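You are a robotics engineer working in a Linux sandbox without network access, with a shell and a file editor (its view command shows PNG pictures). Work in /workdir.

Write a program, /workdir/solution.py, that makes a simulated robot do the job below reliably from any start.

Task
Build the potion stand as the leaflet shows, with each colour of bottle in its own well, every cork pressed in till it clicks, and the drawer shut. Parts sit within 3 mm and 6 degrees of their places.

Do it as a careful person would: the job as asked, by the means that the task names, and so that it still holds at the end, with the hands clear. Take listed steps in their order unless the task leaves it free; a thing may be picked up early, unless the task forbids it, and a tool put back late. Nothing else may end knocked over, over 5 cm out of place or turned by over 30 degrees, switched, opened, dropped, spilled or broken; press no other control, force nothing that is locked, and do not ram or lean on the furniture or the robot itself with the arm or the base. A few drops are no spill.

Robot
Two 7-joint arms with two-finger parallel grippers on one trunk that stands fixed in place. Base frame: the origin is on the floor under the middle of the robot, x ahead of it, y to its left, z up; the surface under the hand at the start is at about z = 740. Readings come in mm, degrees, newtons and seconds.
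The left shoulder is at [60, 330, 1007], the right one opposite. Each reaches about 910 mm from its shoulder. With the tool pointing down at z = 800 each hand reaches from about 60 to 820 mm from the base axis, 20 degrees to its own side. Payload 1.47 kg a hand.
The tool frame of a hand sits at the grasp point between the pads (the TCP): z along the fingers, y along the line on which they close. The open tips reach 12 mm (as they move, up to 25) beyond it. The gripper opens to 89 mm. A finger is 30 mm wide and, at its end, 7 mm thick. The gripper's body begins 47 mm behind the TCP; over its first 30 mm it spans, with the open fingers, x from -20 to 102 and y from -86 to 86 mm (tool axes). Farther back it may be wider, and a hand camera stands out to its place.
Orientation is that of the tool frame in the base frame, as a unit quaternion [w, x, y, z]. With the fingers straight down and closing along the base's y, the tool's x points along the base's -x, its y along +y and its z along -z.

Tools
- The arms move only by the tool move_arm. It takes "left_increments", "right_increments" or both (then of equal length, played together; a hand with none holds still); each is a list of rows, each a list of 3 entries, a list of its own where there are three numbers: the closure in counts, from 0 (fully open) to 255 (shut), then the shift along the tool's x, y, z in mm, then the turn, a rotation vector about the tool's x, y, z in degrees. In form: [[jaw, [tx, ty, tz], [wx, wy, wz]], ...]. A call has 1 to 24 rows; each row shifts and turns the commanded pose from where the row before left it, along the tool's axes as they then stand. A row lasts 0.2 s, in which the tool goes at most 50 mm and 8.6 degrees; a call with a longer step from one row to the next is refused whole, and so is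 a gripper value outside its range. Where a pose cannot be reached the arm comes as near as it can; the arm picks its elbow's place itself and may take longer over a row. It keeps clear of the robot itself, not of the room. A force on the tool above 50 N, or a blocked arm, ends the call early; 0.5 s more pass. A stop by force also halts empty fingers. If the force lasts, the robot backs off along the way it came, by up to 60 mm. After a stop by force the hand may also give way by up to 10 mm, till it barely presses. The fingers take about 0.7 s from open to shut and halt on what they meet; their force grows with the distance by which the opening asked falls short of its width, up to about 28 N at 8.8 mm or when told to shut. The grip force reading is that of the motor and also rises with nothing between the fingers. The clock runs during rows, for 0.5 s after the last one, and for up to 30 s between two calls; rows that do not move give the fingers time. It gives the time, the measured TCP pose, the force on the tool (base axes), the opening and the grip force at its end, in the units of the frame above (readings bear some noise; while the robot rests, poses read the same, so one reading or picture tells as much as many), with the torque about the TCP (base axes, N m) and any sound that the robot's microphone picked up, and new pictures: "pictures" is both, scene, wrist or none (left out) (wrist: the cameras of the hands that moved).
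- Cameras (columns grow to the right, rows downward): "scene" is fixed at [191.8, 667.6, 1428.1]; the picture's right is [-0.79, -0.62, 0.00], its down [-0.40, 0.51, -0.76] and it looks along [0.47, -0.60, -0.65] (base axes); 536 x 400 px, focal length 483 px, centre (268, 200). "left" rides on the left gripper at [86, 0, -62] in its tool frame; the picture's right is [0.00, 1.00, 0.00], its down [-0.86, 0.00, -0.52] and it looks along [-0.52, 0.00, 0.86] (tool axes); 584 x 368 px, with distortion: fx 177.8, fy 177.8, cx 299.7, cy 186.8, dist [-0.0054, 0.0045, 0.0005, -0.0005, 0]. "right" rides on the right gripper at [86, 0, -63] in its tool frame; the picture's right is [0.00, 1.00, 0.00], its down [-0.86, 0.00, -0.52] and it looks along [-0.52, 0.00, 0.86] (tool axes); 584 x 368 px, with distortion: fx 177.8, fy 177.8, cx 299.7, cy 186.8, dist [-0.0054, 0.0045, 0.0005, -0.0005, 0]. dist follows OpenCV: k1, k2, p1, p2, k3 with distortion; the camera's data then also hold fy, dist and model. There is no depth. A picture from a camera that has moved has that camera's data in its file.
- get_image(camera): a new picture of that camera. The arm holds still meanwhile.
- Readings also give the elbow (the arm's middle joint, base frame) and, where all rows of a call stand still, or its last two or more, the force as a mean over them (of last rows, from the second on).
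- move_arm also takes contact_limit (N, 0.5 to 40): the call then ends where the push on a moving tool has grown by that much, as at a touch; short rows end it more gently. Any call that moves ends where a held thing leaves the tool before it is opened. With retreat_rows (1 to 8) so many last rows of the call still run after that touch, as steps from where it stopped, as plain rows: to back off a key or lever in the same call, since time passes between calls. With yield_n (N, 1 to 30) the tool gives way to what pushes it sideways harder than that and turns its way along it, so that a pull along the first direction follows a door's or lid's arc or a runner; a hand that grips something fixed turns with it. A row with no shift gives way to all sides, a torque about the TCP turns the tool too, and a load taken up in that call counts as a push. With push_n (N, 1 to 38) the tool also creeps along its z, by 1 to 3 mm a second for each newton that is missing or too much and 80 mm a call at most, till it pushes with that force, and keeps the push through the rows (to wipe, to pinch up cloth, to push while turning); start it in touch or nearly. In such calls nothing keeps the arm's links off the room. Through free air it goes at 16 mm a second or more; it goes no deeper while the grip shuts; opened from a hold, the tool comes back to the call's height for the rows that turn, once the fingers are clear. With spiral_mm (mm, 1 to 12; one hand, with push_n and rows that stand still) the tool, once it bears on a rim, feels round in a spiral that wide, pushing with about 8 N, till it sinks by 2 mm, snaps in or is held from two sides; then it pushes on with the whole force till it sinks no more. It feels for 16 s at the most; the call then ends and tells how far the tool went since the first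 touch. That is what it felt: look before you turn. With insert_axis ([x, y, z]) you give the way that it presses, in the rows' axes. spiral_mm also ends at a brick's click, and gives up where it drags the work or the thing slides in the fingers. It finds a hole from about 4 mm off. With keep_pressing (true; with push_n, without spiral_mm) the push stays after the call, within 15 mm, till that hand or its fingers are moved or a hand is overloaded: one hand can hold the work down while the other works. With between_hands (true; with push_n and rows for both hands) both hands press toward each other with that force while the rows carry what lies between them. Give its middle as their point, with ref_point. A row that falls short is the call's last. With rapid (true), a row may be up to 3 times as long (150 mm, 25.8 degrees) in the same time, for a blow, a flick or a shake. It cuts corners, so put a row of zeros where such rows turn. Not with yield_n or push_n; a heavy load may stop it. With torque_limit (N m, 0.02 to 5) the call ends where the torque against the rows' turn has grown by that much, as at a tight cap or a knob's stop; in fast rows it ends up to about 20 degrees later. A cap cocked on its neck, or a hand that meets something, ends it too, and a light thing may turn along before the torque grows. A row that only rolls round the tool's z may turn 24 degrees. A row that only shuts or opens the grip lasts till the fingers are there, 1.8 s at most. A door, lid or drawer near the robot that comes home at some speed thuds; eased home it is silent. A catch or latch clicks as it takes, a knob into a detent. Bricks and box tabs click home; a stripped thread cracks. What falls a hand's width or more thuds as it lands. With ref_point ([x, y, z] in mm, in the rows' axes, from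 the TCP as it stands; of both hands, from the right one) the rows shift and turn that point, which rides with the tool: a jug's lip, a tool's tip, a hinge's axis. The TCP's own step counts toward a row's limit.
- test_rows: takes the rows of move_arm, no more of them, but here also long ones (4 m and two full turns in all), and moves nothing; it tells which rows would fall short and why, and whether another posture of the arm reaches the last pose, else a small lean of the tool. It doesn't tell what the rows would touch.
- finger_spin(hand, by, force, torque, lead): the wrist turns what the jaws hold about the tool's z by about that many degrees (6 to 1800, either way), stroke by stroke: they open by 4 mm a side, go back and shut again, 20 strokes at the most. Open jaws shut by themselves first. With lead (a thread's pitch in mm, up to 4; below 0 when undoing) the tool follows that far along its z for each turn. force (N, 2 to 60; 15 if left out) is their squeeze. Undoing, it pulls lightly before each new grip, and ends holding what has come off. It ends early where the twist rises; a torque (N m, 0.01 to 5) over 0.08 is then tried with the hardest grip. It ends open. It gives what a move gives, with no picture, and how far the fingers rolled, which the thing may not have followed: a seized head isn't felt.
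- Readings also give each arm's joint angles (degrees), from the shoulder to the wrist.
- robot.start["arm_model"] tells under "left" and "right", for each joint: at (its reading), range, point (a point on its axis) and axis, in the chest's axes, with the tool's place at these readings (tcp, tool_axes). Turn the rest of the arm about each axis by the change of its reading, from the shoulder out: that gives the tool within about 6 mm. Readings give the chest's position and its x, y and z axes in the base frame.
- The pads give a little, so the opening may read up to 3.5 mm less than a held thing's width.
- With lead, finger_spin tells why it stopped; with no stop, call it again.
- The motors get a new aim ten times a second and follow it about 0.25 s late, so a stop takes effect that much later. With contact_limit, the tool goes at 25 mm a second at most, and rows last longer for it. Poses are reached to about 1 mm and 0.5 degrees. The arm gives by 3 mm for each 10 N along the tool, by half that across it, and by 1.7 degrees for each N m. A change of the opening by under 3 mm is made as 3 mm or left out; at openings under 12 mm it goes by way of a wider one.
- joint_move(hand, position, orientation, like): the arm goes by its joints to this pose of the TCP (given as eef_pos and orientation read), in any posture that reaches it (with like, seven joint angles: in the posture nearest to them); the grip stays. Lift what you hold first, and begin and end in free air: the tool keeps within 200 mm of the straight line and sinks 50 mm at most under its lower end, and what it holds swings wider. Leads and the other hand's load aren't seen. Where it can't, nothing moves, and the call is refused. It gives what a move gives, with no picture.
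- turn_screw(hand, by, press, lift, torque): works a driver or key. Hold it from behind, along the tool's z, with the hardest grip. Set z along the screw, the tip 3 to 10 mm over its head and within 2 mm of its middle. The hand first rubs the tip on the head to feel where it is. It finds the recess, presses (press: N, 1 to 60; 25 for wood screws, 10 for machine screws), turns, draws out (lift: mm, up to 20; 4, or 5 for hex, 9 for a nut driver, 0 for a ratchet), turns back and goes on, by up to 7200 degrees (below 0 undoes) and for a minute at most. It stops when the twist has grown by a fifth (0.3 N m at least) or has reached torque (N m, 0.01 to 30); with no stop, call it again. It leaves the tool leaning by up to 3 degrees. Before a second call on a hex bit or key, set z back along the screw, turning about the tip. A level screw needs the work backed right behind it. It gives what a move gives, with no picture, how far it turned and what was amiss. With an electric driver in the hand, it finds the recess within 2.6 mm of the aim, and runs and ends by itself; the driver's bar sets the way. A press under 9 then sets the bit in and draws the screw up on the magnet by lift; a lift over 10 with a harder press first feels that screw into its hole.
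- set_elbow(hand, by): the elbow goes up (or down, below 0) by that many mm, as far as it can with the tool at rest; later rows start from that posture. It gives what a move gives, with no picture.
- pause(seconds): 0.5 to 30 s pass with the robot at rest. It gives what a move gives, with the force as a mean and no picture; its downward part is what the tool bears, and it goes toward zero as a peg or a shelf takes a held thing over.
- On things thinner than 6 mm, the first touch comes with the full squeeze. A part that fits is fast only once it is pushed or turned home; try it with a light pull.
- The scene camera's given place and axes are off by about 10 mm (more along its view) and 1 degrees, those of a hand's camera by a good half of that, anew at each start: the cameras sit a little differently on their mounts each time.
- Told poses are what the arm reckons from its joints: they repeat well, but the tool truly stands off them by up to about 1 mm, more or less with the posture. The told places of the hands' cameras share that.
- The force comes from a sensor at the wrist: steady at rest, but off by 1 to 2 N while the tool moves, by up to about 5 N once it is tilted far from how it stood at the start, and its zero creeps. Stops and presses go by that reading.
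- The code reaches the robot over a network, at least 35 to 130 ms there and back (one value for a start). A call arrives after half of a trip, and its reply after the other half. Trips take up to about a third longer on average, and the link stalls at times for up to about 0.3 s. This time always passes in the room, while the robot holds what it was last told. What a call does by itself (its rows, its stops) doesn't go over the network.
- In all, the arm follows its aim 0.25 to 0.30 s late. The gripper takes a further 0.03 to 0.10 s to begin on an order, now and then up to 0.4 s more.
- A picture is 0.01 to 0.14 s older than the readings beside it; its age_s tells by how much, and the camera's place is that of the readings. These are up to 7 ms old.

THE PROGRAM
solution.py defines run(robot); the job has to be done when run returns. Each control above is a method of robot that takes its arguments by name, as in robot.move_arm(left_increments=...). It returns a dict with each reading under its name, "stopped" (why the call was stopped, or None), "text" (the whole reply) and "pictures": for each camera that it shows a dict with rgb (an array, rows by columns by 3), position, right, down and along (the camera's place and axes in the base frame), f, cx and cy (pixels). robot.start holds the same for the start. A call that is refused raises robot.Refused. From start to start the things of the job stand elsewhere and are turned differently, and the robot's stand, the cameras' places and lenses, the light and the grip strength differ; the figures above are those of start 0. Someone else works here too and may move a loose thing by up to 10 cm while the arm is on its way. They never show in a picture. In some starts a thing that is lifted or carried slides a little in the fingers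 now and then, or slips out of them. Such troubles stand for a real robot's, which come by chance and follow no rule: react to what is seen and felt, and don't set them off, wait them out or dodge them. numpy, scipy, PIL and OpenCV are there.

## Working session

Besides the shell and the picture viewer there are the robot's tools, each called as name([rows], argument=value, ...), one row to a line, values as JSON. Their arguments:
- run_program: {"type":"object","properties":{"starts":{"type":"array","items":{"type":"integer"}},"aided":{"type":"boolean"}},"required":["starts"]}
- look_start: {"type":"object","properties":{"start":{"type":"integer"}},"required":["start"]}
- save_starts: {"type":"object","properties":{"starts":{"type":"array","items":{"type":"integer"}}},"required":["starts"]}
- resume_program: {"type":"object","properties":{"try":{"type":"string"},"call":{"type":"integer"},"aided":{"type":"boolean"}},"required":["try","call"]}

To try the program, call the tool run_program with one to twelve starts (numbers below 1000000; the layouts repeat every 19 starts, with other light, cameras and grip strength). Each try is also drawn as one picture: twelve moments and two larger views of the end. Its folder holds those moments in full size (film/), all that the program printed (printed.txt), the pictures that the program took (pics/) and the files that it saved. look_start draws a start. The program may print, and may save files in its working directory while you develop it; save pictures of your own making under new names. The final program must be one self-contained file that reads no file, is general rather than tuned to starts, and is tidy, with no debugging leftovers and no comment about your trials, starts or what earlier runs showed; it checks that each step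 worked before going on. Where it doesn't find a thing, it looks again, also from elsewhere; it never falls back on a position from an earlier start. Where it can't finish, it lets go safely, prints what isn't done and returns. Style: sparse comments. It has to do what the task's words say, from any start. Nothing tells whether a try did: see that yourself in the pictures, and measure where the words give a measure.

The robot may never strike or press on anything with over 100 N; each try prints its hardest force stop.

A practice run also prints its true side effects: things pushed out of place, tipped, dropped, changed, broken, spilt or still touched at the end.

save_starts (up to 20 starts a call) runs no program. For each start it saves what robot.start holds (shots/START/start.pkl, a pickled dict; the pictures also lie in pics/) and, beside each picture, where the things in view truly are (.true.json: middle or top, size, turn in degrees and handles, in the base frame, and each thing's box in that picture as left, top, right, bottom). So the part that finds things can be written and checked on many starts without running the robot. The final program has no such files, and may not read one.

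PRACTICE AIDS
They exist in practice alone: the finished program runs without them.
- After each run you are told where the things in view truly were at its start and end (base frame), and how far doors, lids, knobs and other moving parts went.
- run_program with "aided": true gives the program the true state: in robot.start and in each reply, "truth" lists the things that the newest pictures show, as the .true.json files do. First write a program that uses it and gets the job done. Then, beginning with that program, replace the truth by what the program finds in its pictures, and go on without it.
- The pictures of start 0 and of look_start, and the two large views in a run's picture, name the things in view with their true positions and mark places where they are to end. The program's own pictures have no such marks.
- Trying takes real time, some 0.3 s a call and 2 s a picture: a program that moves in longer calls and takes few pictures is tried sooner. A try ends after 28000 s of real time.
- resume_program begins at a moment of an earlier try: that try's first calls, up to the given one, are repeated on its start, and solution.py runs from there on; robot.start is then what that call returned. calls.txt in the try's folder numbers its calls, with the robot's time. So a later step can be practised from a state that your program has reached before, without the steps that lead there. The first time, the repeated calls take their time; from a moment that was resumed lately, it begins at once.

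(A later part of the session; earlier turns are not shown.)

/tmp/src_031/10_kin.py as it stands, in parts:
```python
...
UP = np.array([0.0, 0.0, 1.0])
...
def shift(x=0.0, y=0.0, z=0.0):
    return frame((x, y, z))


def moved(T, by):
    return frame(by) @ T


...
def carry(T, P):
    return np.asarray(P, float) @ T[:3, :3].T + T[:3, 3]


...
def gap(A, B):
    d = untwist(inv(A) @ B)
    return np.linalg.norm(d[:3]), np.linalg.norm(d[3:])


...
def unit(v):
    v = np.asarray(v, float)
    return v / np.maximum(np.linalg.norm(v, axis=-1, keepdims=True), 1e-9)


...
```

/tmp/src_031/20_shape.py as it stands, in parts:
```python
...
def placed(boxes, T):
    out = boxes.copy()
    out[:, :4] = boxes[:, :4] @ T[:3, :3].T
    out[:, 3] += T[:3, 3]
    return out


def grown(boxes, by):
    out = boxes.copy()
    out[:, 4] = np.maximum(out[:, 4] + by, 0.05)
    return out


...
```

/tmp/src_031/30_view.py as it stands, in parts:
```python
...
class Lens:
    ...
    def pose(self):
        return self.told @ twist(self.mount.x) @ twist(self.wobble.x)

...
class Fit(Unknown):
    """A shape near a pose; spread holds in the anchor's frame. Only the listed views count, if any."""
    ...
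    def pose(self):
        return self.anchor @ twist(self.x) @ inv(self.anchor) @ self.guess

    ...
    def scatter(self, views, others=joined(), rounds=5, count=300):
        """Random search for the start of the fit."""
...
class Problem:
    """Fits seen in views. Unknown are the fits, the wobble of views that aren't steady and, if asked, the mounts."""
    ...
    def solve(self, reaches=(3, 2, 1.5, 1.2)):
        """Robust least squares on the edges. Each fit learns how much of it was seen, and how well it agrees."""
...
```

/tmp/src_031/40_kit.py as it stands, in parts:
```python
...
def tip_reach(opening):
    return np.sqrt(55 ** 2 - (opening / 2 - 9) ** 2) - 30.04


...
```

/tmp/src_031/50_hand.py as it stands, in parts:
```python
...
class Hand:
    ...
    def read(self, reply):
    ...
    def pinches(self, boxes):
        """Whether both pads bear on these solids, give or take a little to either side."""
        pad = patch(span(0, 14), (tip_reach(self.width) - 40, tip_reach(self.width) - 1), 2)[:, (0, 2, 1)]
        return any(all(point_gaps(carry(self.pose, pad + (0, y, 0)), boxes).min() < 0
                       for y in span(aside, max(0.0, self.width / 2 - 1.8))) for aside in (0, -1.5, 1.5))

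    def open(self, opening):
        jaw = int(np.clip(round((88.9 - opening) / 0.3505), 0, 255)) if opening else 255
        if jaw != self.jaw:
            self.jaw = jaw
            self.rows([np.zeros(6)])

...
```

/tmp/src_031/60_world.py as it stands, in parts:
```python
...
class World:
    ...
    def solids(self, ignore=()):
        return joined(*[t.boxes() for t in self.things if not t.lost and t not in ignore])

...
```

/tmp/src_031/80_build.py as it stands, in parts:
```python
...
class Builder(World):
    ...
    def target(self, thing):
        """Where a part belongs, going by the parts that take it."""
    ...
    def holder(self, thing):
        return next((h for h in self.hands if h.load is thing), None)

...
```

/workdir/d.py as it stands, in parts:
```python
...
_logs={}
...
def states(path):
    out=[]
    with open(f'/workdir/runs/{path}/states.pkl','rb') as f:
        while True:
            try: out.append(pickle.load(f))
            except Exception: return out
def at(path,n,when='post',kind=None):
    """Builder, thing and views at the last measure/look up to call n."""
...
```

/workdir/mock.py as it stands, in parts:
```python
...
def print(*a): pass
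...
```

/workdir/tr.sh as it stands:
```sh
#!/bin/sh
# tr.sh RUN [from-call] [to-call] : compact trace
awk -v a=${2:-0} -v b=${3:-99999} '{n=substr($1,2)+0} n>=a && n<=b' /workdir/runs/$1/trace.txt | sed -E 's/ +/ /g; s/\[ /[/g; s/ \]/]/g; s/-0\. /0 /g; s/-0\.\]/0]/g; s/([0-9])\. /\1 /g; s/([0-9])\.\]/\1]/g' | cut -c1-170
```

run_program(starts=[60,63,64,65,66,67,68,69], aided=false)

```text
start 60: the program ran to its end; ended at 1266 s after 917 calls; force stops 0; side effects: none; picture: runs/032_start60/film.png
truly, at the start (base frame, mm): potion stand base middle [508.0, 25.0, 757.0], turned -94.0 degrees; stepped side middle [548.0, 157.0, 830.0], turned -4.0 degrees; stepped side middle [527.0, -112.0, 830.0], turned -4.0 degrees; three-well shelf middle [343.0, -223.0, 760.0], turned -94.0 degrees; two-well shelf middle [418.0, -229.0, 760.0], turned -94.0 degrees; potions sign middle [567.0, -235.0, 766.0], turned -94.0 degrees; herb drawer middle [493.0, -229.0, 762.0], turned -94.0 degrees; potion bottle middle [469.0, 424.0, 751.0], turned -7.0 degrees; potion bottle middle [454.0, 281.0, 769.0], turned 134.0 degrees; potion bottle middle [597.0, 217.0, 769.0], turned -163.0 degrees; potion bottle middle [388.0, 378.0, 769.0], turned 135.0 degrees; potion bottle middle [477.0, 216.0, 769.0], turned -43.0 degrees; cork middle [424.0, 191.0, 753.0], turned -2.0 degrees; cork middle [338.0, 297.0, 753.0], turned 16.0 degrees; cork middle [378.0, 317.0, 753.0], turned 90.0 degrees; cork middle [595.0, 355.0, 753.0], turned -42.0 degrees
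truly, at the end (base frame, mm): potion stand base middle [510.0, 24.0, 757.0], turned -95.0 degrees; stepped side middle [515.0, 86.0, 836.0], turned -5.0 degrees; stepped side middle [505.0, -37.0, 836.0], turned -5.0 degrees; three-well shelf middle [482.0, 26.0, 799.0], turned -95.0 degrees; two-well shelf middle [524.0, 23.0, 839.0], turned -94.0 degrees; potions sign middle [552.0, 21.0, 917.0], turned -95.0 degrees; herb drawer middle [476.0, 27.0, 776.0], turned -95.0 degrees; potion bottle middle [486.0, 62.0, 821.0], turned -156.0 degrees; potion bottle middle [483.0, 26.0, 821.0], turned 9.0 degrees; potion bottle middle [480.0, -10.0, 821.0], turned -55.0 degrees; potion bottle middle [526.0, 43.0, 861.0], turned -49.0 degrees; potion bottle middle [522.0, 3.0, 861.0], turned -151.0 degrees; cork middle [483.0, 26.0, 847.0], turned 141.0 degrees; cork middle [526.0, 43.0, 887.0], turned 160.0 degrees; cork middle [480.0, -10.0, 847.0], turned -178.0 degrees; cork middle [486.0, 62.0, 847.0], turned 81.0 degrees
[503 678s] the blue bottle isn't where it was
[820 1123s] the cork of the blue bottle lies otherwise than was thought
[917 1266s] The potion stand is built.
[917 1266s] real time 1691.68 cpu 165.23

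start 63: the program ran to its end; ended at 1269 s after 898 calls; force stops 0; side effects: none; picture: runs/032_start63/film.png
truly, at the start (base frame, mm): potion stand base middle [611.0, -65.0, 757.0], turned -91.0 degrees; stepped side middle [643.0, 70.0, 830.0], turned -1.0 degrees; stepped side middle [639.0, -200.0, 830.0], turned -1.0 degrees; three-well shelf middle [462.0, -323.0, 760.0], turned -91.0 degrees; two-well shelf middle [537.0, -324.0, 760.0], turned -91.0 degrees; potions sign middle [687.0, -321.0, 766.0], turned -91.0 degrees; herb drawer middle [433.0, -61.0, 762.0], turned 127.0 degrees; potion bottle middle [563.0, 325.0, 752.0], turned 1.0 degrees; potion bottle middle [691.0, 108.0, 769.0], turned 143.0 degrees; potion bottle middle [745.0, 179.0, 769.0], turned 17.0 degrees; potion bottle middle [546.0, 186.0, 769.0], turned 16.0 degrees; potion bottle middle [675.0, 284.0, 769.0], turned 76.0 degrees; cork middle [541.0, 58.0, 753.0], turned -156.0 degrees; cork middle [432.0, 50.0, 753.0], turned 15.0 degrees; cork middle [398.0, 295.0, 747.0], turned -160.0 degrees; cork middle [608.0, 274.0, 753.0], turned -37.0 degrees
truly, at the end (base frame, mm): potion stand base middle [613.0, -64.0, 757.0], turned -91.0 degrees; stepped side middle [614.0, -2.0, 836.0], turned -1.0 degrees; stepped side middle [612.0, -126.0, 836.0], turned -1.0 degrees; three-well shelf middle [585.0, -64.0, 799.0], turned -91.0 degrees; two-well shelf middle [627.0, -64.0, 839.0], turned -91.0 degrees; potions sign middle [655.0, -65.0, 917.0], turned -91.0 degrees; herb drawer middle [579.0, -64.0, 776.0], turned -91.0 degrees; potion bottle middle [586.0, -27.0, 821.0], turned -52.0 degrees; potion bottle middle [586.0, -64.0, 821.0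], turned -157.0 degrees; potion bottle middle [585.0, -99.0, 821.0], turned 74.0 degrees; potion bottle middle [628.0, -44.0, 861.0], turned 97.0 degrees; potion bottle middle [627.0, -84.0, 861.0], turned 37.0 degrees; cork middle [585.0, -99.0, 847.0], turned 164.0 degrees; cork middle [627.0, -84.0, 887.0], turned 171.0 degrees; cork middle [586.0, -27.0, 847.0], turned 44.0 degrees; cork middle [628.0, -44.0, 887.0], turned -170.0 degrees
[475 685s] the green bottle isn't where it was
[898 1269s] The potion stand is built.
[898 1269s] real time 1753.55 cpu 161.29

start 64: the program ran to its end; ended at 1326 s after 911 calls; force stops 0; side effects: none; picture: runs/032_start64/film.png
truly, at the start (base frame, mm): potion stand base middle [664.0, -57.0, 757.0], turned -91.0 degrees; stepped side middle [697.0, 77.0, 830.0], turned -1.0 degrees; stepped side middle [690.0, -193.0, 830.0], turned -1.0 degrees; three-well shelf middle [512.0, -313.0, 760.0], turned -91.0 degrees; two-well shelf middle [587.0, -315.0, 760.0], turned -91.0 degrees; potions sign middle [737.0, -314.0, 766.0], turned -91.0 degrees; herb drawer middle [662.0, -312.0, 762.0], turned -91.0 degrees; potion bottle middle [622.0, 156.0, 769.0], turned 142.0 degrees; potion bottle middle [793.0, 270.0, 769.0], turned -11.0 degrees; potion bottle middle [526.0, 128.0, 769.0], turned -114.0 degrees; potion bottle middle [519.0, 332.0, 751.0], turned -4.0 degrees; potion bottle middle [734.0, 278.0, 769.0], turned -57.0 degrees; cork middle [433.0, 231.0, 747.0], turned 154.0 degrees; cork middle [753.0, 43.0, 753.0], turned -28.0 degrees; cork middle [606.0, 79.0, 753.0], turned -146.0 degrees; cork middle [742.0, 141.0, 753.0], turned -2.0 degrees
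truly, at the end (base frame, mm): potion stand base middle [666.0, -56.0, 757.0], turned -91.0 degrees; stepped side middle [667.0, 6.0, 836.0], turned -1.0 degrees; stepped side middle [664.0, -118.0, 836.0], turned -1.0 degrees; three-well shelf middle [638.0, -55.0, 799.0], turned -91.0 degrees; two-well shelf middle [680.0, -56.0, 839.0], turned -91.0 degrees; potions sign middle [709.0, -57.0, 917.0], turned -91.0 degrees; herb drawer middle [632.0, -55.0, 776.0], turned -91.0 degrees; potion bottle middle [640.0, -19.0, 821.0], turned 172.0 degrees; potion bottle middle [639.0, -55.0, 821.0], turned -32.0 degrees; potion bottle middle [638.0, -91.0, 821.0], turned -156.0 degrees; potion bottle middle [681.0, -36.0, 861.0], turned -109.0 degrees; potion bottle middle [680.0, -76.0, 861.0], turned -86.0 degrees; cork middle [681.0, -36.0, 887.0], turned 150.0 degrees; cork middle [638.0, -91.0, 847.0], turned -169.0 degrees; cork middle [640.0, -19.0, 847.0], turned 134.0 degrees; cork middle [639.0, -55.0, 847.0], turned 166.0 degrees
[779 1121s] the cork of the blue bottle isn't where it was
[830 1207s] the cork of the blue bottle isn't where it was
[911 1326s] The potion stand is built.
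[911 1326s] real time 1815.48 cpu 163.48

start 65: the program ran to its end; ended at 1356 s after 965 calls; force stops 0; side effects: none; picture: runs/032_start65/film.png
truly, at the start (base frame, mm): potion stand base middle [440.0, -63.0, 757.0], turned -89.0 degrees; stepped side middle [468.0, 72.0, 830.0], turned 1.0 degrees; stepped side middle [472.0, -198.0, 830.0], turned 1.0 degrees; three-well shelf middle [299.0, -325.0, 760.0], turned -89.0 degrees; two-well shelf middle [374.0, -324.0, 760.0], turned -89.0 degrees; potions sign middle [524.0, -317.0, 766.0], turned -89.0 degrees; herb drawer middle [308.0, -152.0, 762.0], turned 84.0 degrees; potion bottle middle [291.0, 129.0, 769.0], turned 177.0 degrees; potion bottle middle [477.0, 198.0, 769.0], turned 114.0 degrees; potion bottle middle [254.0, 324.0, 751.0], turned -180.0 degrees; potion bottle middle [242.0, 137.0, 769.0], turned 68.0 degrees; potion bottle middle [354.0, 312.0, 763.0], turned 180.0 degrees; cork middle [372.0, 48.0, 753.0], turned -95.0 degrees; cork middle [406.0, 226.0, 753.0], turned 163.0 degrees; cork middle [528.0, 260.0, 753.0], turned -41.0 degrees; cork middle [485.0, 275.0, 753.0], turned -89.0 degrees
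truly, at the end (base frame, mm): potion stand base middle [442.0, -62.0, 757.0], turned -89.0 degrees; stepped side middle [441.0, 0.0, 836.0], turned 1.0 degrees; stepped side middle [443.0, -124.0, 836.0], turned 1.0 degrees; three-well shelf middle [414.0, -62.0, 799.0], turned -89.0 degrees; two-well shelf middle [456.0, -62.0, 839.0], turned -89.0 degrees; potions sign middle [484.0, -62.0, 917.0], turned -89.0 degrees; herb drawer middle [408.0, -62.0, 776.0], turned -89.0 degrees; potion bottle middle [414.0, -26.0, 821.0], turned 21.0 degrees; potion bottle middle [415.0, -62.0, 821.0], turned -123.0 degrees; potion bottle middle [415.0, -98.0, 821.0], turned 68.0 degrees; potion bottle middle [456.0, -41.0, 861.0], turned -69.0 degrees; potion bottle middle [457.0, -81.0, 861.0], turned -7.0 degrees; cork middle [414.0, -26.0, 847.0], turned 159.0 degrees; cork middle [415.0, -62.0, 847.0], turned -147.0 degrees; cork middle [456.0, -41.0, 887.0], turned -147.0 degrees; cork middle [415.0, -98.0, 847.0], turned 161.0 degrees
[367 524s] the pink bottle isn't where it was
[529 744s] the blue bottle has shifted too far in the fingers
[965 1356s] The potion stand is built.
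[965 1356s] real time 1828.74 cpu 179.05

start 66: the program ran to its end; ended at 1941 s after 1258 calls; force stops 0; side effects: none; picture: runs/032_start66/film.png
truly, at the start (base frame, mm): potion stand base middle [495.0, -17.0, 757.0], turned -90.0 degrees; stepped side middle [524.0, 118.0, 830.0], turned 0.0 degrees; stepped side middle [525.0, -152.0, 830.0], turned 0.0 degrees; three-well shelf middle [351.0, -278.0, 760.0], turned -90.0 degrees; two-well shelf middle [426.0, -278.0, 760.0], turned -90.0 degrees; potions sign middle [576.0, -272.0, 766.0], turned -90.0 degrees; herb drawer middle [501.0, -272.0, 762.0], turned -90.0 degrees; potion bottle middle [648.0, 222.0, 769.0], turned 20.0 degrees; potion bottle middle [472.0, 308.0, 769.0], turned 60.0 degrees; potion bottle middle [568.0, 294.0, 769.0], turned -143.0 degrees; potion bottle middle [486.0, 224.0, 769.0], turned 166.0 degrees; potion bottle middle [306.0, 315.0, 769.0], turned -166.0 degrees; cork middle [540.0, 364.0, 747.0], turned 60.0 degrees; cork middle [448.0, 130.0, 753.0], turned 14.0 degrees; cork middle [563.0, 147.0, 753.0], turned -158.0 degrees; cork middle [337.0, 186.0, 753.0], turned 159.0 degrees
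truly, at the end (base frame, mm): potion stand base middle [496.0, -17.0, 757.0], turned -90.0 degrees; stepped side middle [496.0, 45.0, 836.0], turned 0.0 degrees; stepped side middle [497.0, -79.0, 836.0], turned 0.0 degrees; three-well shelf middle [469.0, -17.0, 799.0], turned -90.0 degrees; two-well shelf middle [511.0, -17.0, 839.0], turned -90.0 degrees; potions sign middle [539.0, -17.0, 917.0], turned -90.0 degrees; herb drawer middle [462.0, -17.0, 776.0], turned -90.0 degrees; potion bottle middle [469.0, 19.0, 821.0], turned 39.0 degrees; potion bottle middle [470.0, -16.0, 821.0], turned -64.0 degrees; potion bottle middle [470.0, -52.0, 821.0], turned -25.0 degrees; potion bottle middle [511.0, 3.0, 861.0], turned -70.0 degrees; potion bottle middle [512.0, -37.0, 861.0], turned 94.0 degrees; cork middle [511.0, 3.0, 887.0], turned -153.0 degrees; cork middle [512.0, -37.0, 887.0], turned 177.0 degrees; cork middle [470.0, -52.0, 847.0], turned -178.0 degrees; cork middle [470.0, -16.0, 847.0], turned -175.0 degrees
[364 536s] the drawer isn't where it was
[411 614s] the drawer slipped out of the right hand
[567 905s] no grip for the drawer
[1258 1941s] The potion stand is built.
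[1258 1941s] real time 2410.63 cpu 305.68

start 67: the program ran to its end; ended at 1289 s after 935 calls; force stops 0; side effects: none; picture: runs/032_start67/film.png
truly, at the start (base frame, mm): potion stand base middle [556.0, 30.0, 757.0], turned -89.0 degrees; stepped side middle [583.0, 165.0, 830.0], turned 1.0 degrees; stepped side middle [588.0, -105.0, 830.0], turned 1.0 degrees; three-well shelf middle [416.0, -233.0, 760.0], turned -89.0 degrees; two-well shelf middle [491.0, -232.0, 760.0], turned -89.0 degrees; potions sign middle [641.0, -224.0, 766.0], turned -89.0 degrees; herb drawer middle [566.0, -225.0, 762.0], turned -89.0 degrees; potion bottle middle [587.0, 372.0, 769.0], turned -11.0 degrees; potion bottle middle [645.0, 271.0, 769.0], turned 101.0 degrees; potion bottle middle [317.0, 255.0, 751.0], turned 92.0 degrees; potion bottle middle [573.0, 206.0, 769.0], turned -154.0 degrees; potion bottle middle [677.0, 312.0, 769.0], turned 167.0 degrees; cork middle [351.0, 295.0, 753.0], turned -83.0 degrees; cork middle [444.0, 176.0, 753.0], turned 26.0 degrees; cork middle [539.0, 373.0, 753.0], turned -73.0 degrees; cork middle [608.0, 314.0, 753.0], turned -48.0 degrees
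truly, at the end (base frame, mm): potion stand base middle [557.0, 30.0, 757.0], turned -89.0 degrees; stepped side middle [556.0, 92.0, 836.0], turned 1.0 degrees; stepped side middle [559.0, -32.0, 836.0], turned 1.0 degrees; three-well shelf middle [530.0, 29.0, 799.0], turned -89.0 degrees; two-well shelf middle [571.0, 30.0, 839.0], turned -89.0 degrees; potions sign middle [600.0, 31.0, 917.0], turned -89.0 degrees; herb drawer middle [523.0, 29.0, 776.0], turned -89.0 degrees; potion bottle middle [530.0, 65.0, 821.0], turned -86.0 degrees; potion bottle middle [530.0, 28.0, 821.0], turned 122.0 degrees; potion bottle middle [531.0, -7.0, 821.0], turned -27.0 degrees; potion bottle middle [571.0, 49.0, 861.0], turned -76.0 degrees; potion bottle middle [572.0, 9.0, 861.0], turned 148.0 degrees; cork middle [571.0, 49.0, 887.0], turned -145.0 degrees; cork middle [572.0, 9.0, 887.0], turned -164.0 degrees; cork middle [530.0, 29.0, 847.0], turned -144.0 degrees; cork middle [530.0, 65.0, 847.0], turned -144.0 degrees
[844 1158s] the cork of the blue bottle has shifted too far in the fingers
[935 1289s] The potion stand is built.
[935 1289s] real time 1787.89 cpu 175.3

start 68: the program ran to its end; ended at 1319 s after 986 calls; force stops 0; side effects: none; picture: runs/032_start68/film.png
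truly, at the start (base frame, mm): potion stand base middle [490.0, -7.0, 757.0], turned -90.0 degrees; stepped side middle [520.0, 128.0, 830.0], turned 0.0 degrees; stepped side middle [520.0, -142.0, 830.0], turned 0.0 degrees; three-well shelf middle [345.0, -267.0, 760.0], turned -90.0 degrees; two-well shelf middle [420.0, -267.0, 760.0], turned -90.0 degrees; potions sign middle [570.0, -262.0, 766.0], turned -90.0 degrees; herb drawer middle [658.0, -295.0, 762.0], turned 163.0 degrees; potion bottle middle [298.0, 392.0, 751.0], turned -180.0 degrees; potion bottle middle [522.0, 262.0, 769.0], turned -119.0 degrees; potion bottle middle [504.0, 324.0, 769.0], turned 167.0 degrees; potion bottle middle [434.0, 380.0, 751.0], turned 5.0 degrees; potion bottle middle [401.0, 207.0, 769.0], turned -144.0 degrees; cork middle [363.0, 344.0, 753.0], turned 158.0 degrees; cork middle [431.0, 295.0, 753.0], turned 36.0 degrees; cork middle [451.0, 192.0, 753.0], turned -151.0 degrees; cork middle [554.0, 303.0, 753.0], turned 27.0 degrees
truly, at the end (base frame, mm): potion stand base middle [495.0, -7.0, 757.0], turned -90.0 degrees; stepped side middle [495.0, 55.0, 836.0], turned 0.0 degrees; stepped side middle [495.0, -69.0, 836.0], turned 0.0 degrees; three-well shelf middle [467.0, -7.0, 799.0], turned -90.0 degrees; two-well shelf middle [509.0, -7.0, 839.0], turned -90.0 degrees; potions sign middle [537.0, -7.0, 917.0], turned -90.0 degrees; herb drawer middle [461.0, -7.0, 776.0], turned -90.0 degrees; potion bottle middle [468.0, 29.0, 821.0], turned 52.0 degrees; potion bottle middle [468.0, -7.0, 821.0], turned 155.0 degrees; potion bottle middle [468.0, -43.0, 821.0], turned -70.0 degrees; potion bottle middle [510.0, 13.0, 861.0], turned -137.0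 degrees; potion bottle middle [510.0, -27.0, 861.0], turned 56.0 degrees; cork middle [510.0, 13.0, 887.0], turned -175.0 degrees; cork middle [468.0, 29.0, 847.0], turned 148.0 degrees; cork middle [510.0, -27.0, 887.0], turned -173.0 degrees; cork middle [468.0, -43.0, 847.0], turned -171.0 degrees
[419 569s] the drawer won't go in
[986 1319s] The potion stand is built.
[986 1319s] real time 1965.08 cpu 168.05

start 69: the program ran to its end; ended at 1240 s after 910 calls; force stops 0; side effects: none; picture: runs/032_start69/film.png
truly, at the start (base frame, mm): potion stand base middle [625.0, -13.0, 757.0], turned -88.0 degrees; stepped side middle [651.0, 123.0, 830.0], turned 2.0 degrees; stepped side middle [660.0, -147.0, 830.0], turned 2.0 degrees; three-well shelf middle [489.0, -278.0, 760.0], turned -88.0 degrees; two-well shelf middle [564.0, -275.0, 760.0], turned -88.0 degrees; potions sign middle [714.0, -265.0, 766.0], turned -88.0 degrees; herb drawer middle [639.0, -268.0, 762.0], turned -88.0 degrees; potion bottle middle [545.0, 151.0, 769.0], turned 117.0 degrees; potion bottle middle [767.0, 254.0, 769.0], turned 0.0 degrees; potion bottle middle [485.0, 184.0, 769.0], turned -69.0 degrees; potion bottle middle [380.0, 316.0, 752.0], turned 87.0 degrees; potion bottle middle [495.0, 329.0, 769.0], turned -176.0 degrees; cork middle [428.0, 133.0, 753.0], turned -74.0 degrees; cork middle [503.0, 264.0, 753.0], turned -11.0 degrees; cork middle [545.0, 312.0, 754.0], turned -83.0 degrees; cork middle [464.0, 258.0, 753.0], turned -35.0 degrees
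truly, at the end (base frame, mm): potion stand base middle [628.0, -13.0, 757.0], turned -88.0 degrees; stepped side middle [626.0, 49.0, 836.0], turned 2.0 degrees; stepped side middle [631.0, -75.0, 836.0], turned 2.0 degrees; three-well shelf middle [601.0, -14.0, 799.0], turned -88.0 degrees; two-well shelf middle [643.0, -13.0, 839.0], turned -88.0 degrees; herb drawer middle [594.0, -15.0, 776.0], turned -88.0 degrees; potion bottle middle [600.0, 22.0, 821.0], turned -180.0 degrees; potion bottle middle [601.0, -14.0, 821.0], turned 1.0 degrees; potion bottle middle [602.0, -50.0, 821.0], turned -63.0 degrees; potion bottle middle [643.0, 7.0, 861.0], turned -14.0 degrees; potion bottle middle [644.0, -33.0, 861.0], turned -76.0 degrees; cork middle [601.0, -14.0, 847.0], turned -164.0 degrees; cork middle [600.0, 22.0, 847.0], turned -166.0 degrees; cork middle [602.0, -50.0, 847.0], turned -134.0 degrees
[820 1113s] the cork of the blue bottle has shifted too far in the fingers
[910 1240s] The potion stand is built.
[910 1240s] real time 1689.27 cpu 160.2
```

View /workdir/runs/032_start69/film.png

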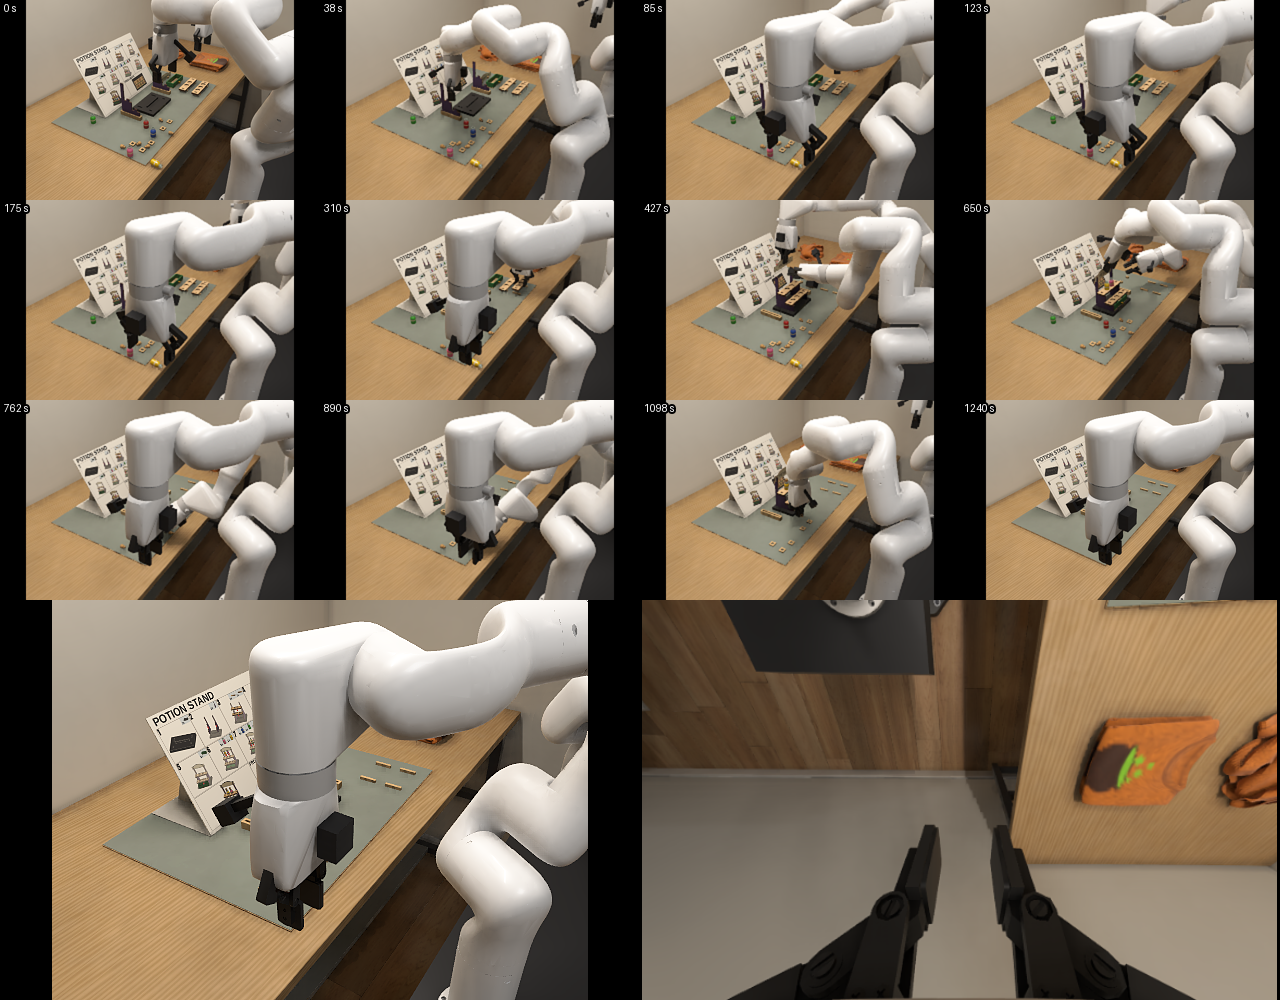

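```bash
cd /workdir && ./tr.sh 032_start60 540 720; grep -n "log(" src/*.py | cut -c1-220
```

```text
[545 742s] part [60 60 60 50 40 35 33]
[545 742s] measure 0.67 1947 0.62 99 [0.5 0.2 0.3 0 0 0.1] [-1.2 -0.1 1.3 -0.2 -1 -0.2]
[549 746s] part [59 59 50 52 46 42 38]
[549 746s] measure 0.68 1795 0.61 100 [0 0.1 0.3 0 0 0] [0.2 -0.6 0.1 0.9 -0.2 0.7]
[552 752s] peck [-0.5 0.1 -1 0.4 -0.2 40.1] [-0.6 0.7 1.5] False
[554 752s] part [65 65 60 43 46 46 43]
[554 752s] measure 0.68 1735 0.65 86 [-0.2 -0.1 0.1 0 0 0] [0.8 0.2 -0.5 -0.7 1.1 -0.7]
[554 752s] short [0.3]
[558 756s] part [65 68 69]
[558 756s] measure 0.7 2109 0.65 123 [0 -0.1 0.1 0 -0.1 0] [0.8 0.4 0 1.1 -0.6 0]
[558 756s] sits blue bottle [0.7 0.3 0.1 1.1 -0.5 0.2]
[558 756s] pick cork of the yellow bottle r tilt45 az105 cam0.7 room1.2 +16
[571 780s] confirm 0.53 36 [-0.5 0.2 -0.1 0 0 -0.5]
[574 783s] closed 15.0 14.6 [0.5 0.2 0.6 -0.1 -0.1 0] [-0.4 0.2 0.7]
[575 785s] insert r tilt45 az-5 cam-0.7 room8.0 +9
[581 794s] watch 2.82 [7.1 29.4 0 91.5 32.9 76.8 -125.7]
[588 803s] part [61 66 66 38 47 51 42]
[588 803s] measure 0.7 2023 0.62 59 [1 0.2 0.5 0 0.1 0.1] [0.6 0.2 0 0.7 1.9 -0.8]
[592 807s] part [69 70 71 53 52 52 44]
[592 807s] measure 0.7 2051 0.69 52 [0.7 -0.3 0.5 0 0.1 0] [0.6 0.1 0.6 0.1 -1.9 -0.2]
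[595 809s] part [73 0 0 0 0 0 0]
[595 809s] measure 0.71 2059 0.74 52 [0.4 -0.3 0.4 0 0 0] [-0.1 0.1 0.4 0 -0.4 -0.1]
[598 814s] peck [-0.4 0.2 -1.9 -0.1 0.1 0.1] [0.1 0 -0.1] False
[600 814s] part [75 0 0 0 0 0 0]
[600 814s] measure 0.71 1987 0.71 39 [0.2 -0.3 0.3 0 0 0] [0.2 -0.1 -0.5 0.1 2.1 0]
[600 814s] short [-2.1]
[602 818s] shove l tilt0 az-136 cam-0.0 room8.0 +2
[614 838s] touch [0.2 -0.1 2.6] [0.4 0.5 0.5] []
[615 839s] press [0.8 -0.5 -0.5] [0.2 0.6 5.5] 0
[616 839s] press [1.7 -0.9 -0.8] [-0.5 0.5 9] 0
[617 840s] press [1.4 -1.5 -0.8] [-1.5 1.5 13.4] 0
[618 841s] press [1.4 -1.6 -0.9] [-2.3 1.8 17.9] 0
[619 842s] press [1.7 -2.1 -2.4] [-1.7 1 20.6] 1
[620 842s] press [2.1 -2.6 -2.6] [-2.1 1.3 24.5] 1
[624 848s] pick cork of the pink bottle r tilt30 az-26 cam0.5 room1.5 +16
[625 850s] roam right False False
[629 856s] roam right True 2
[635 866s] confirm 0.59 36 [-0.5 0.9 0 0 0 0.6]
[638 870s] closed 14.3 14.6 [-0.2 -0.2 -0.3 -0.1 0.1 0.1] [-0.6 0.3 0.3]
[639 872s] insert r tilt60 az-24 cam-0.9 room5.0 +9
[645 882s] watch 3.23 [18.7 42.6 0 63.7 34.5 83 161.5]
[653 894s] part [60 60 60 38 39 33 51]
[653 894s] measure 0.71 1928 0.61 43 [0.1 -0.9 1 0.1 0.1 -0.1] [1.4 -0.6 -0.2 0.3 -1.3 0.1]
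[657 898s] part [61 65 65 41 57 62 0]
[657 898s] measure 0.71 1806 0.62 44 [0.2 -0.4 0.8 0 0.1 0.1] [0.6 0.2 1 -0.1 -5.7 0]
[660 900s] part [66 57 66 43 29 65 46]
[660 900s] measure 0.7 1894 0.66 40 [0.3 -0.3 0.7 0 0 0.2] [-0.1 0.3 0.4 -0.1 -1.7 0]
[663 902s] part [59 53 54 31 74 0 76]
[663 902s] measure 0.7 1902 0.61 41 [0.2 -0.2 0.7 0 0 0.2] [0 -0.1 0.1 0 -0.6 0]
[666 908s] peck [0.3 0.1 -1.2 0.1 -0.3 -20] [1.1 -0.5 1.2] False
[668 908s] part [48 55 42 35 48 0 0]
[668 908s] measure 0.65 1855 0.5 27 [-0.1 0.6 0.8 -0.1 0.1 0.2] [-0.5 -0.1 -0.3 0 5.2 0]
[668 908s] short [-1.8]
[670 911s] shove l tilt0 az-136 cam-0.0 room8.0 +2
[682 931s] touch [0.6 0.2 1.4] [0.1 0.7 0.1] []
[683 932s] press [0.5 -0.5 0] [-0.6 1.6 4.4] 0
[684 933s] press [1.2 -0.8 -0.1] [-1.3 1.8 9.4] 0
[685 933s] press [1.1 -1.3 -0.3] [-2.3 2.1 13.6] 0
[686 934s] press [0.6 -1.7 -0.4] [-2.3 2.4 17.7] 0
[687 935s] press [1.2 -2.1 -2] [-1.7 1.4 20.4] 1
[688 936s] press [1.8 -2.6 -2] [-2.3 1.2 24.4] 1
[692 941s] pick cork of the green bottle r tilt30 az87 cam0.5 room1.1 +16
[702 960s] confirm 0.59 36 [-0.3 0.5 -0.1 0 0 0.7]
[705 964s] closed 14.3 14.6 [-0.2 0.2 0 0.1 -0.1 -0.2] [-0.7 0.5 0.7]
[706 965s] insert r tilt60 az-25 cam-0.9 room1.8 +9
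[711 972s] watch 3.19 [22.3 21.8 0 86.8 29.2 91.4 53.7]
[717 981s] part [57 58 57 32 35 36 41]
[717 981s] measure 0.7 2041 0.59 50 [-0.6 -0.4 0.7 0 0.1 0.1] [1.2 0 -0.4 0 -0.9 0.1]
src/50_hand.py:106:            log("REFUSED", self.side, halvings, self.q, q)
src/50_hand.py:128:            log("press", self.pose[:3, 3] - self.aimed[:3, 3], self.force, self.clicks - clicks)
src/60_world.py:148:        log("roam", hand.side, roaming, path and len(path))
src/70_find.py:65:    light = np.log((np.maximum(rgb, 0) + 6) / (white + 6))
src/70_find.py:115:                odd = np.linalg.norm(np.log((top + 6) / (plain + 6.0)), axis=2)
src/70_find.py:183:            log("found", thing.name, fit.pose[:3, 3], fit.pose[:3, 2], fit.support)
src/72_hunt.py:126:        log("hunt", best.pose[:3, 3], best.pose[:3, 2], best.support, best.seen, self.merit(best))
src/80_build.py:55:        log("calibrate", aligned, board and board.support)
src/80_build.py:78:        log("stock", [round(f.support, 2) for f in fits], self.board.pose[:3, 3])
src/80_build.py:151:            log("confirm", fit.support, int(fit.seen), fit.x)
src/80_build.py:203:        log("  part", np.array([100 * f.support for f in fits]).astype(int))
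src/80_build.py:219:            log("no stand", whole.support, whole.x)
src/80_build.py:226:        log("measure", whole.support, int(whole.seen), fit.support, int(fit.seen), whole.x, untwist(inv(fit.anchor) @ fit.pose @ inv(thing.pose) @ fit.anchor))
src/80_build.py:270:        log("watch", best[0], best[2])
src/80_build.py:371:        log("pick", thing.name, tell(stance))
src/80_build.py:388:        log("closed", hand.opening, grip.width, untwist(inv(goal) @ hand.pose), hand.force, *sound(hand))
src/80_build.py:406:        log("hand over", tell(give), tell(take), take.grip.seats)
src/80_build.py:412:        log("held", fit.support, untwist(inv(thing.pose) @ fit.pose))
src/80_build.py:428:        log("set down", tell(stance), stance.at[:3, 3])
src/80_build.py:450:                log("drag", thing.name, tell(stance), top, way, room(way))
src/80_build.py:465:        log("insert", tell(stance))
src/80_build.py:503:        log("short", short)
src/80_build.py:517:            log("peck", untwist(inv(self.goal(thing)[0]) @ thing.pose), hand.force - idle, bool(hand.stopped), *sound(hand))
src/80_build.py:535:        log("shove", tell(stance))
src/80_build.py:540:            log("pushed", hand.pose[:3, 3] - stance.pose[:3, 3], hand.force, hand.stopped, sound(hand))
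src/80_build.py:542:            log("touch", hand.pose[:3, 3] - stance.pose[:3, 3], hand.force, sound(hand))
src/80_build.py:638:        log("sits", thing.name, error)
src/80_build.py:666:                log("TROUBLE", trouble, type(trouble) is not Trouble and _tb.format_exc())
```

```bash
cd /workdir && nproc && free -g | head -2 && cat dev.py | head -60 && ls runs | tail -40 | tr '\n' ' ' && sed -n 180,232p src/80_build.py
```

```text
2
               total        used        free      shared  buff/cache   available
Mem:               3           0           3           0           0           3
import glob,pickle,json,time,sys
for _f in sorted(glob.glob('/workdir/src/*.py')): exec(compile(open(_f).read(),_f,'exec'))
np.set_printoptions(precision=2,suppress=True,linewidth=170)
def draw(view,items,scale=3,crop=True,gamma=0.7,others=None,reach=1.5,pad=25,flip=True):
    im=(255*(np.clip(view.image,0,255)/255)**gamma).astype(np.uint8)[:,:,::-1]
    im=cv2.resize(im,None,fx=scale,fy=scale,interpolation=cv2.INTER_CUBIC); U=[]
    for k,(sh,T) in enumerate(items):
        o=joined(*[placed(grown(s.boxes,.6),t) for j,(s,t) in enumerate(items) if j!=k],*([] if others is None else [others]))
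        P,uv,n,b,l=view.outline(sh,T,o)
        if not len(P): continue
        off,st=view.edges(uv,n,b,reach); U.append(uv)
        for p,a,s in zip(uv,off,st):
            cv2.circle(im,tuple(np.rint(((p+.5)*scale-.5)*16).astype(int)),16 if scale>2 else 10,(0,255,0) if s>.2 and abs(a)<.5 else (0,255,255) if s>.2 else (0,0,255),-1,cv2.LINE_AA,4)
    if crop and U:
        U=np.concatenate(U); a=(np.maximum(U.min(0)-pad,0)*scale).astype(int); b=((U.max(0)+pad)*scale).astype(int); im=im[a[1]:b[1],a[0]:b[0]]
    return np.ascontiguousarray(im[::-1,::-1] if flip and view.size[0]==584 else im)
def pack(ims,W=1900,name='/workdir/v/a.png'):
    out=np.zeros((9000,W,3),np.uint8); x=y=h=0
    for im in ims:
        im=im[:,:W]
        if x+im.shape[1]>W: x=0;y+=h+4;h=0
        out[y:y+im.shape[0],x:x+im.shape[1]]=im; x+=im.shape[1]+4; h=max(h,im.shape[0])
    cv2.imwrite(name,out[:y+h])
def label(im,t): cv2.putText(im,str(t),(3,14),0,0.5,(0,0,255),1); return im
028_start1 028_start12 028_start16 028_start19 028_start21 028_start29 028_start5 028_start9 029_start38 029_start39 029_start40 029_start41 029_start42 029_start43 029_start44 029_start45 030_start46 030_start47 030_start48 030_start49 030_start50 030_start51 030_start53 030_start54 031_start55 031_start56 031_start57 031_start58 031_start59 031_start60 031_start61 031_start62 032_start60 032_start63 032_start64 032_start65 032_start66 032_start67 032_start68 032_start69         _, fit, wobbles = max(tries, key=lambda t: t[0])
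        for view, wobble in zip(views, wobbles):
            view.wobble = wobble
        return fit

    def fit_part(self, views, thing, others):
        """A part near where it is thought to be; in the fingers it may have slid down and turned."""
        hand = self.holder(thing)
        if hand:
            anchor = hand.pose @ shift(z=tip_reach(hand.width) - 8)
            down = -unit(UP - hand.pose[2, 1] * hand.pose[:3, 1])
            fits = [Fit(thing.shape, thing.pose, [1.5, 0.6, 1.5, 1, 3, 1], anchor)]
            fits += [Fit(thing.shape, moved(thing.pose, slid * down), [2.5, 0.6, 2.5, 1, 6, 1], anchor)
                     for slid in range(0, 26, 5)]
        else:
            free = np.array([1, 0.1, 0, 0, 0, 0.1] if thing is self.drawer else [1.0] * 6)
            fits = [Fit(thing.shape, self.target(thing), 0.1 + slack * free) for slack in (1, 3, 8)]
        for k, fit in enumerate(fits):
            if k:
                fit.scatter(views, others, 4, 200)
            Problem(views, [fit], others, steady=True).solve()
            if fits[0].support > 0.7:
                break
        log("  part", np.array([100 * f.support for f in fits]).astype(int))
        for fit in fits:
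            short = (self.target(thing) - fit.pose)[:3, 3]
            sunk = np.linalg.norm(short) < 40 and short @ unit(self.goal(thing)[1]) > 3.5
            if sunk or (hand and not hand.pinches(placed(thing.shape.boxes, fit.pose))):
                fit.support = 0.0
        return max(fits, key=lambda f: f.support * f.seen / (f.seen + 8) + 0.04 * (f is fits[0])
                   - 0.003 * gap(f.pose, thing.pose)[0])

    def measure(self, thing):
        """Fits the stand part by part, and with it one that is held or was just let go; says if that was seen."""
        views = [self.look(h) for h in self.hands]
        hand, parts = self.holder(thing), [t for t in self.stand() if t is not thing]
        others = grown(self.solids(parts + [thing]), 0.6)
        whole = self.fit_stand(views, parts, joined(others, grown(thing.boxes(), 2)))
        if whole.support < 0.4:
            log("no stand", whole.support, whole.x)
            raise Trouble("the stand isn't where it was")
        for part in parts:
            part.pose = whole.pose @ part.seat
        fit = self.fit_part(views, thing, joined(others, whole.boxes()))
        fits = [Fit(t.shape, t.pose, PLAY[t.shape], t.pose) for t in parts]
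        Problem(views, fits + [fit], others).solve((2, 1.5, 1.2, 1.2))
        log("measure", whole.support, int(whole.seen), fit.support, int(fit.seen), whole.x, untwist(inv(fit.anchor) @ fit.pose @ inv(thing.pose) @ fit.anchor))
        for part, f in zip(parts, fits):
            part.pose = f.pose
        if fit.support < 0.42:
            return False
        thing.pose = fit.pose
        if hand:
```

```bash
cd /workdir && cat > t72.py <<'E'
# in-hand jumps in the logged runs
exec(open('d.py').read())
import collections
for run in sorted(os.listdir('runs')):
    if run[:3] not in ('028','029','030','032') or not os.path.exists(f'runs/{run}/states.pkl'): continue
    for S in states(run):
        if S['kind']!='measure': continue
        held=[h for h in S['hands'] if h[4]==S['thing']]
        if not held: continue
        a=[t for t in S['pre'] if t[0]==S['thing']][0][1]; b=[t for t in S['post'] if t[0]==S['thing']][0][1]
        c=np.array([0,0,4.]) if 'cork' in S['thing'] else np.array([0,0,20.])
        d=carry(b,c)-carry(a,c)
        if ('cork' in S['thing'] or 'bottle' in S['thing']) and (np.linalg.norm(d)>2.8 or gap(a,b)[1]>9): _bi.print(run,S['n'],S['thing'],d.round(1),round(gap(a,b)[1]))
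E
python t72.py
```

```text
028_start21 609 cork of the yellow bottle [-1.7  0.9  2.3] 2
028_start29 530 green bottle [3.1 0.6 0.2] 2
028_start9 1242 cork of the green bottle [ 3.6  2.  -4.7] 15
028_start9 1251 cork of the green bottle [-0.2 -0.3 -3. ] 0
028_start9 1525 cork of the red bottle [-2.3  0.9 -2.1] 0
029_start40 579 blue bottle [ 0.9  3.8 -0.6] 4
029_start41 483 red bottle [ 2.9 -2.7 -0.4] 2
029_start42 765 cork of the red bottle [-0.6  0.2 -2.7] 1
029_start45 380 yellow bottle [ 1.7 -2.3  0.9] 2
029_start45 631 cork of the pink bottle [-0.5  0.2 -4.8] 1
030_start46 530 blue bottle [ 3.8 -0.3  0. ] 3
030_start49 498 red bottle [ 2.4 -1.5  1.2] 1
030_start49 762 cork of the red bottle [-2.2  0.7 -1.7] 1
030_start50 697 cork of the green bottle [-1.4 -0.7 -3.3] 2
032_start64 625 cork of the pink bottle [-1.5 -1.4 -1.9] 15
032_start64 876 cork of the blue bottle [ 1.8 -0.4 -2.2] 0
032_start65 585 blue bottle [ 3.4 -0.3  0.7] 3
032_start65 844 cork of the red bottle [-3.5  2.9 -0.3] 2
032_start65 931 cork of the blue bottle [ 3.2 -0.4  0.5] 1
```

```bash
cd /workdir && ./tr.sh 032_start67 820 846 | tail -12; ./tr.sh 032_start69 795 822 | tail -12;  ./tr.sh 032_start65 500 531 | tail -12; cat > t73.py <<'E'
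exec(open('d.py').read())
out=[]
for run in sys.argv[2:]:
    SS=[S for S in states(run) if S['kind']=='measure' and 'cork' in S['thing'] and any(h[4]==S['thing'] for h in S['hands'])]
    for S in SS:
        b,th,V=at(run,S['n'],'post','measure')
        post=th.pose; th.pose=[t for t in S['pre'] if t[0]==S['thing']][0][1]
        hand=b.holder(th); others=grown(b.solids([th]),0.6)
        anchor = hand.pose @ shift(z=tip_reach(hand.width) - 8)
        down = -unit(UP - hand.pose[2, 1] * hand.pose[:3, 1])
        fits = [Fit(th.shape, th.pose, [1.5, 0.6, 1.5, 1, 3, 1], anchor)]
        fits += [Fit(th.shape, moved(th.pose, slid * down), [2.5, 0.6, 2.5, 1, 6, 1], anchor) for slid in range(-10, 26, 5)]
        rows=[]
        for k,f in enumerate(fits):
            if k: f.scatter(V,others,4,200)
            Problem(V,[f],others,steady=True).solve()
            short = (b.target(th) - f.pose)[:3, 3]
            sunk = np.linalg.norm(short) < 40 and short @ UP > 3.5
            rows.append((f.support,f.seen,gap(f.pose,th.pose)[0],gap(f.pose,post)[0],sunk,hand.pinches(placed(th.shape.boxes,f.pose))))
        out.append((run,S['n'],np.array(rows,float)))
    _logs.clear()
pickle.dump(out,open(sys.argv[1],'wb'))
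E
export OMP_NUM_THREADS=1; time (python t73.py /tmp/h1.pkl 032_start6{0,3,4,5} 030_start4{6,7,8,9} & python t73.py /tmp/h2.pkl 032_start6{6,7,8,9} 030_start5{0,1,3,4}; wait)
```

```text
[821 1122s] pick cork of the blue bottle r tilt0 az157 cam0.0 room1.0 +16
[829 1135s] confirm 0.7 44 [0.2 -0.6 0 0 0 1.8]
[832 1139s] closed 14.4 14.6 [0.8 -0.2 0.5 0 0 -0.1] [-0.5 0 0.1]
[833 1141s] insert r tilt90 az-19 cam-1.0 room1.4 +9
[837 1147s] watch 3.12 [23.2 35.9 0 65.7 29.7 97.1 58]
[844 1158s] part [53 58 56 51 54 24 27]
[844 1158s] measure 0.67 1322 0.54 54 [-0.3 -0.8 0.4 0 0 0.2] [0.2 0.3 1.5 0 5.4 0.1]
[844 1158s] TROUBLE the cork of the blue bottle has shifted too far in the fingers False
[844 1158s] set down r tilt5 az180 cam-0.1 room1.5 +9 [474.2 -111.6 753.2]
[844 1158s] roam right False False
[795 1082s] press [1.2 -1.2 -0.9] [-5.2 2.3 24.7] 0
[796 1082s] press [1.5 -1.2 -2.4] [-4.7 2 26.9] 1
[797 1083s] press [1.5 -1.6 -2.5] [-5.2 2.4 31.6] 1
[801 1088s] pick cork of the blue bottle l tilt0 az162 cam0.0 room1.4 +16
[806 1093s] confirm 0.67 43 [-0.5 -0.3 0 0 0 0.3]
[809 1096s] closed 14.7 14.6 [0.3 -0.3 -0.3 -0.1 -0.1 -0.2] [-0.5 -0.6 -0.4]
[810 1098s] insert l tilt90 az2 cam-1.0 room3.7 +9
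[815 1106s] watch 2.64 [5.4 49.1 0 65.5 31.7 82.8 -123.6]
[820 1113s] part [48 54 54 40 38 32 34]
[820 1113s] measure 0.7 1766 0.56 49 [0.8 -0.9 0.4 0 0.1 0.1] [-0.3 0.7 0.4 -0.1 8 0.3]
[820 1113s] TROUBLE the cork of the blue bottle has shifted too far in the fingers False
[820 1113s] set down l tilt8 az-1 cam-0.1 room1.9 +9 [541.3 -156.5 752.9]
[504 706s] confirm 0.79 61 [-1.2 -0.4 -0.1 -0.1 0 -0.8]
[507 710s] closed 23.1 23.2 [0.7 0.1 0.2 -0.1 -0.1 -0.2] [-0.1 0.2 0.5]
[508 712s] insert l tilt60 az1 cam-0.9 room1.7 +4
[513 720s] roam left False False
[513 720s] roam left True 3
[517 727s] REFUSED left 2 [8.4 1.3 37.2 106 -87.4 -35.4 -38] [47.3 6.6 10.2 116 -84.6 10 -43.7]
[522 735s] watch 2.18 [3.5 17.3 0 123.1 35.5 62 -139.8]
[529 744s] part [53 65 65 64 43 41 44]
[529 744s] measure 0.73 1452 0.65 84 [0.4 -0.6 0.5 0 0.1 -0.2] [-2.6 -0.5 0.4 0.3 4.7 0]
[529 744s] TROUBLE the blue bottle has shifted too far in the fingers False
[529 744s] set down l tilt25 az-91 cam0.4 room6.5 +9 [356 -227.4 757.9]
[529 744s] roam left False False
real	1m16.173s
user	2m23.425s
sys	0m4.864s
```

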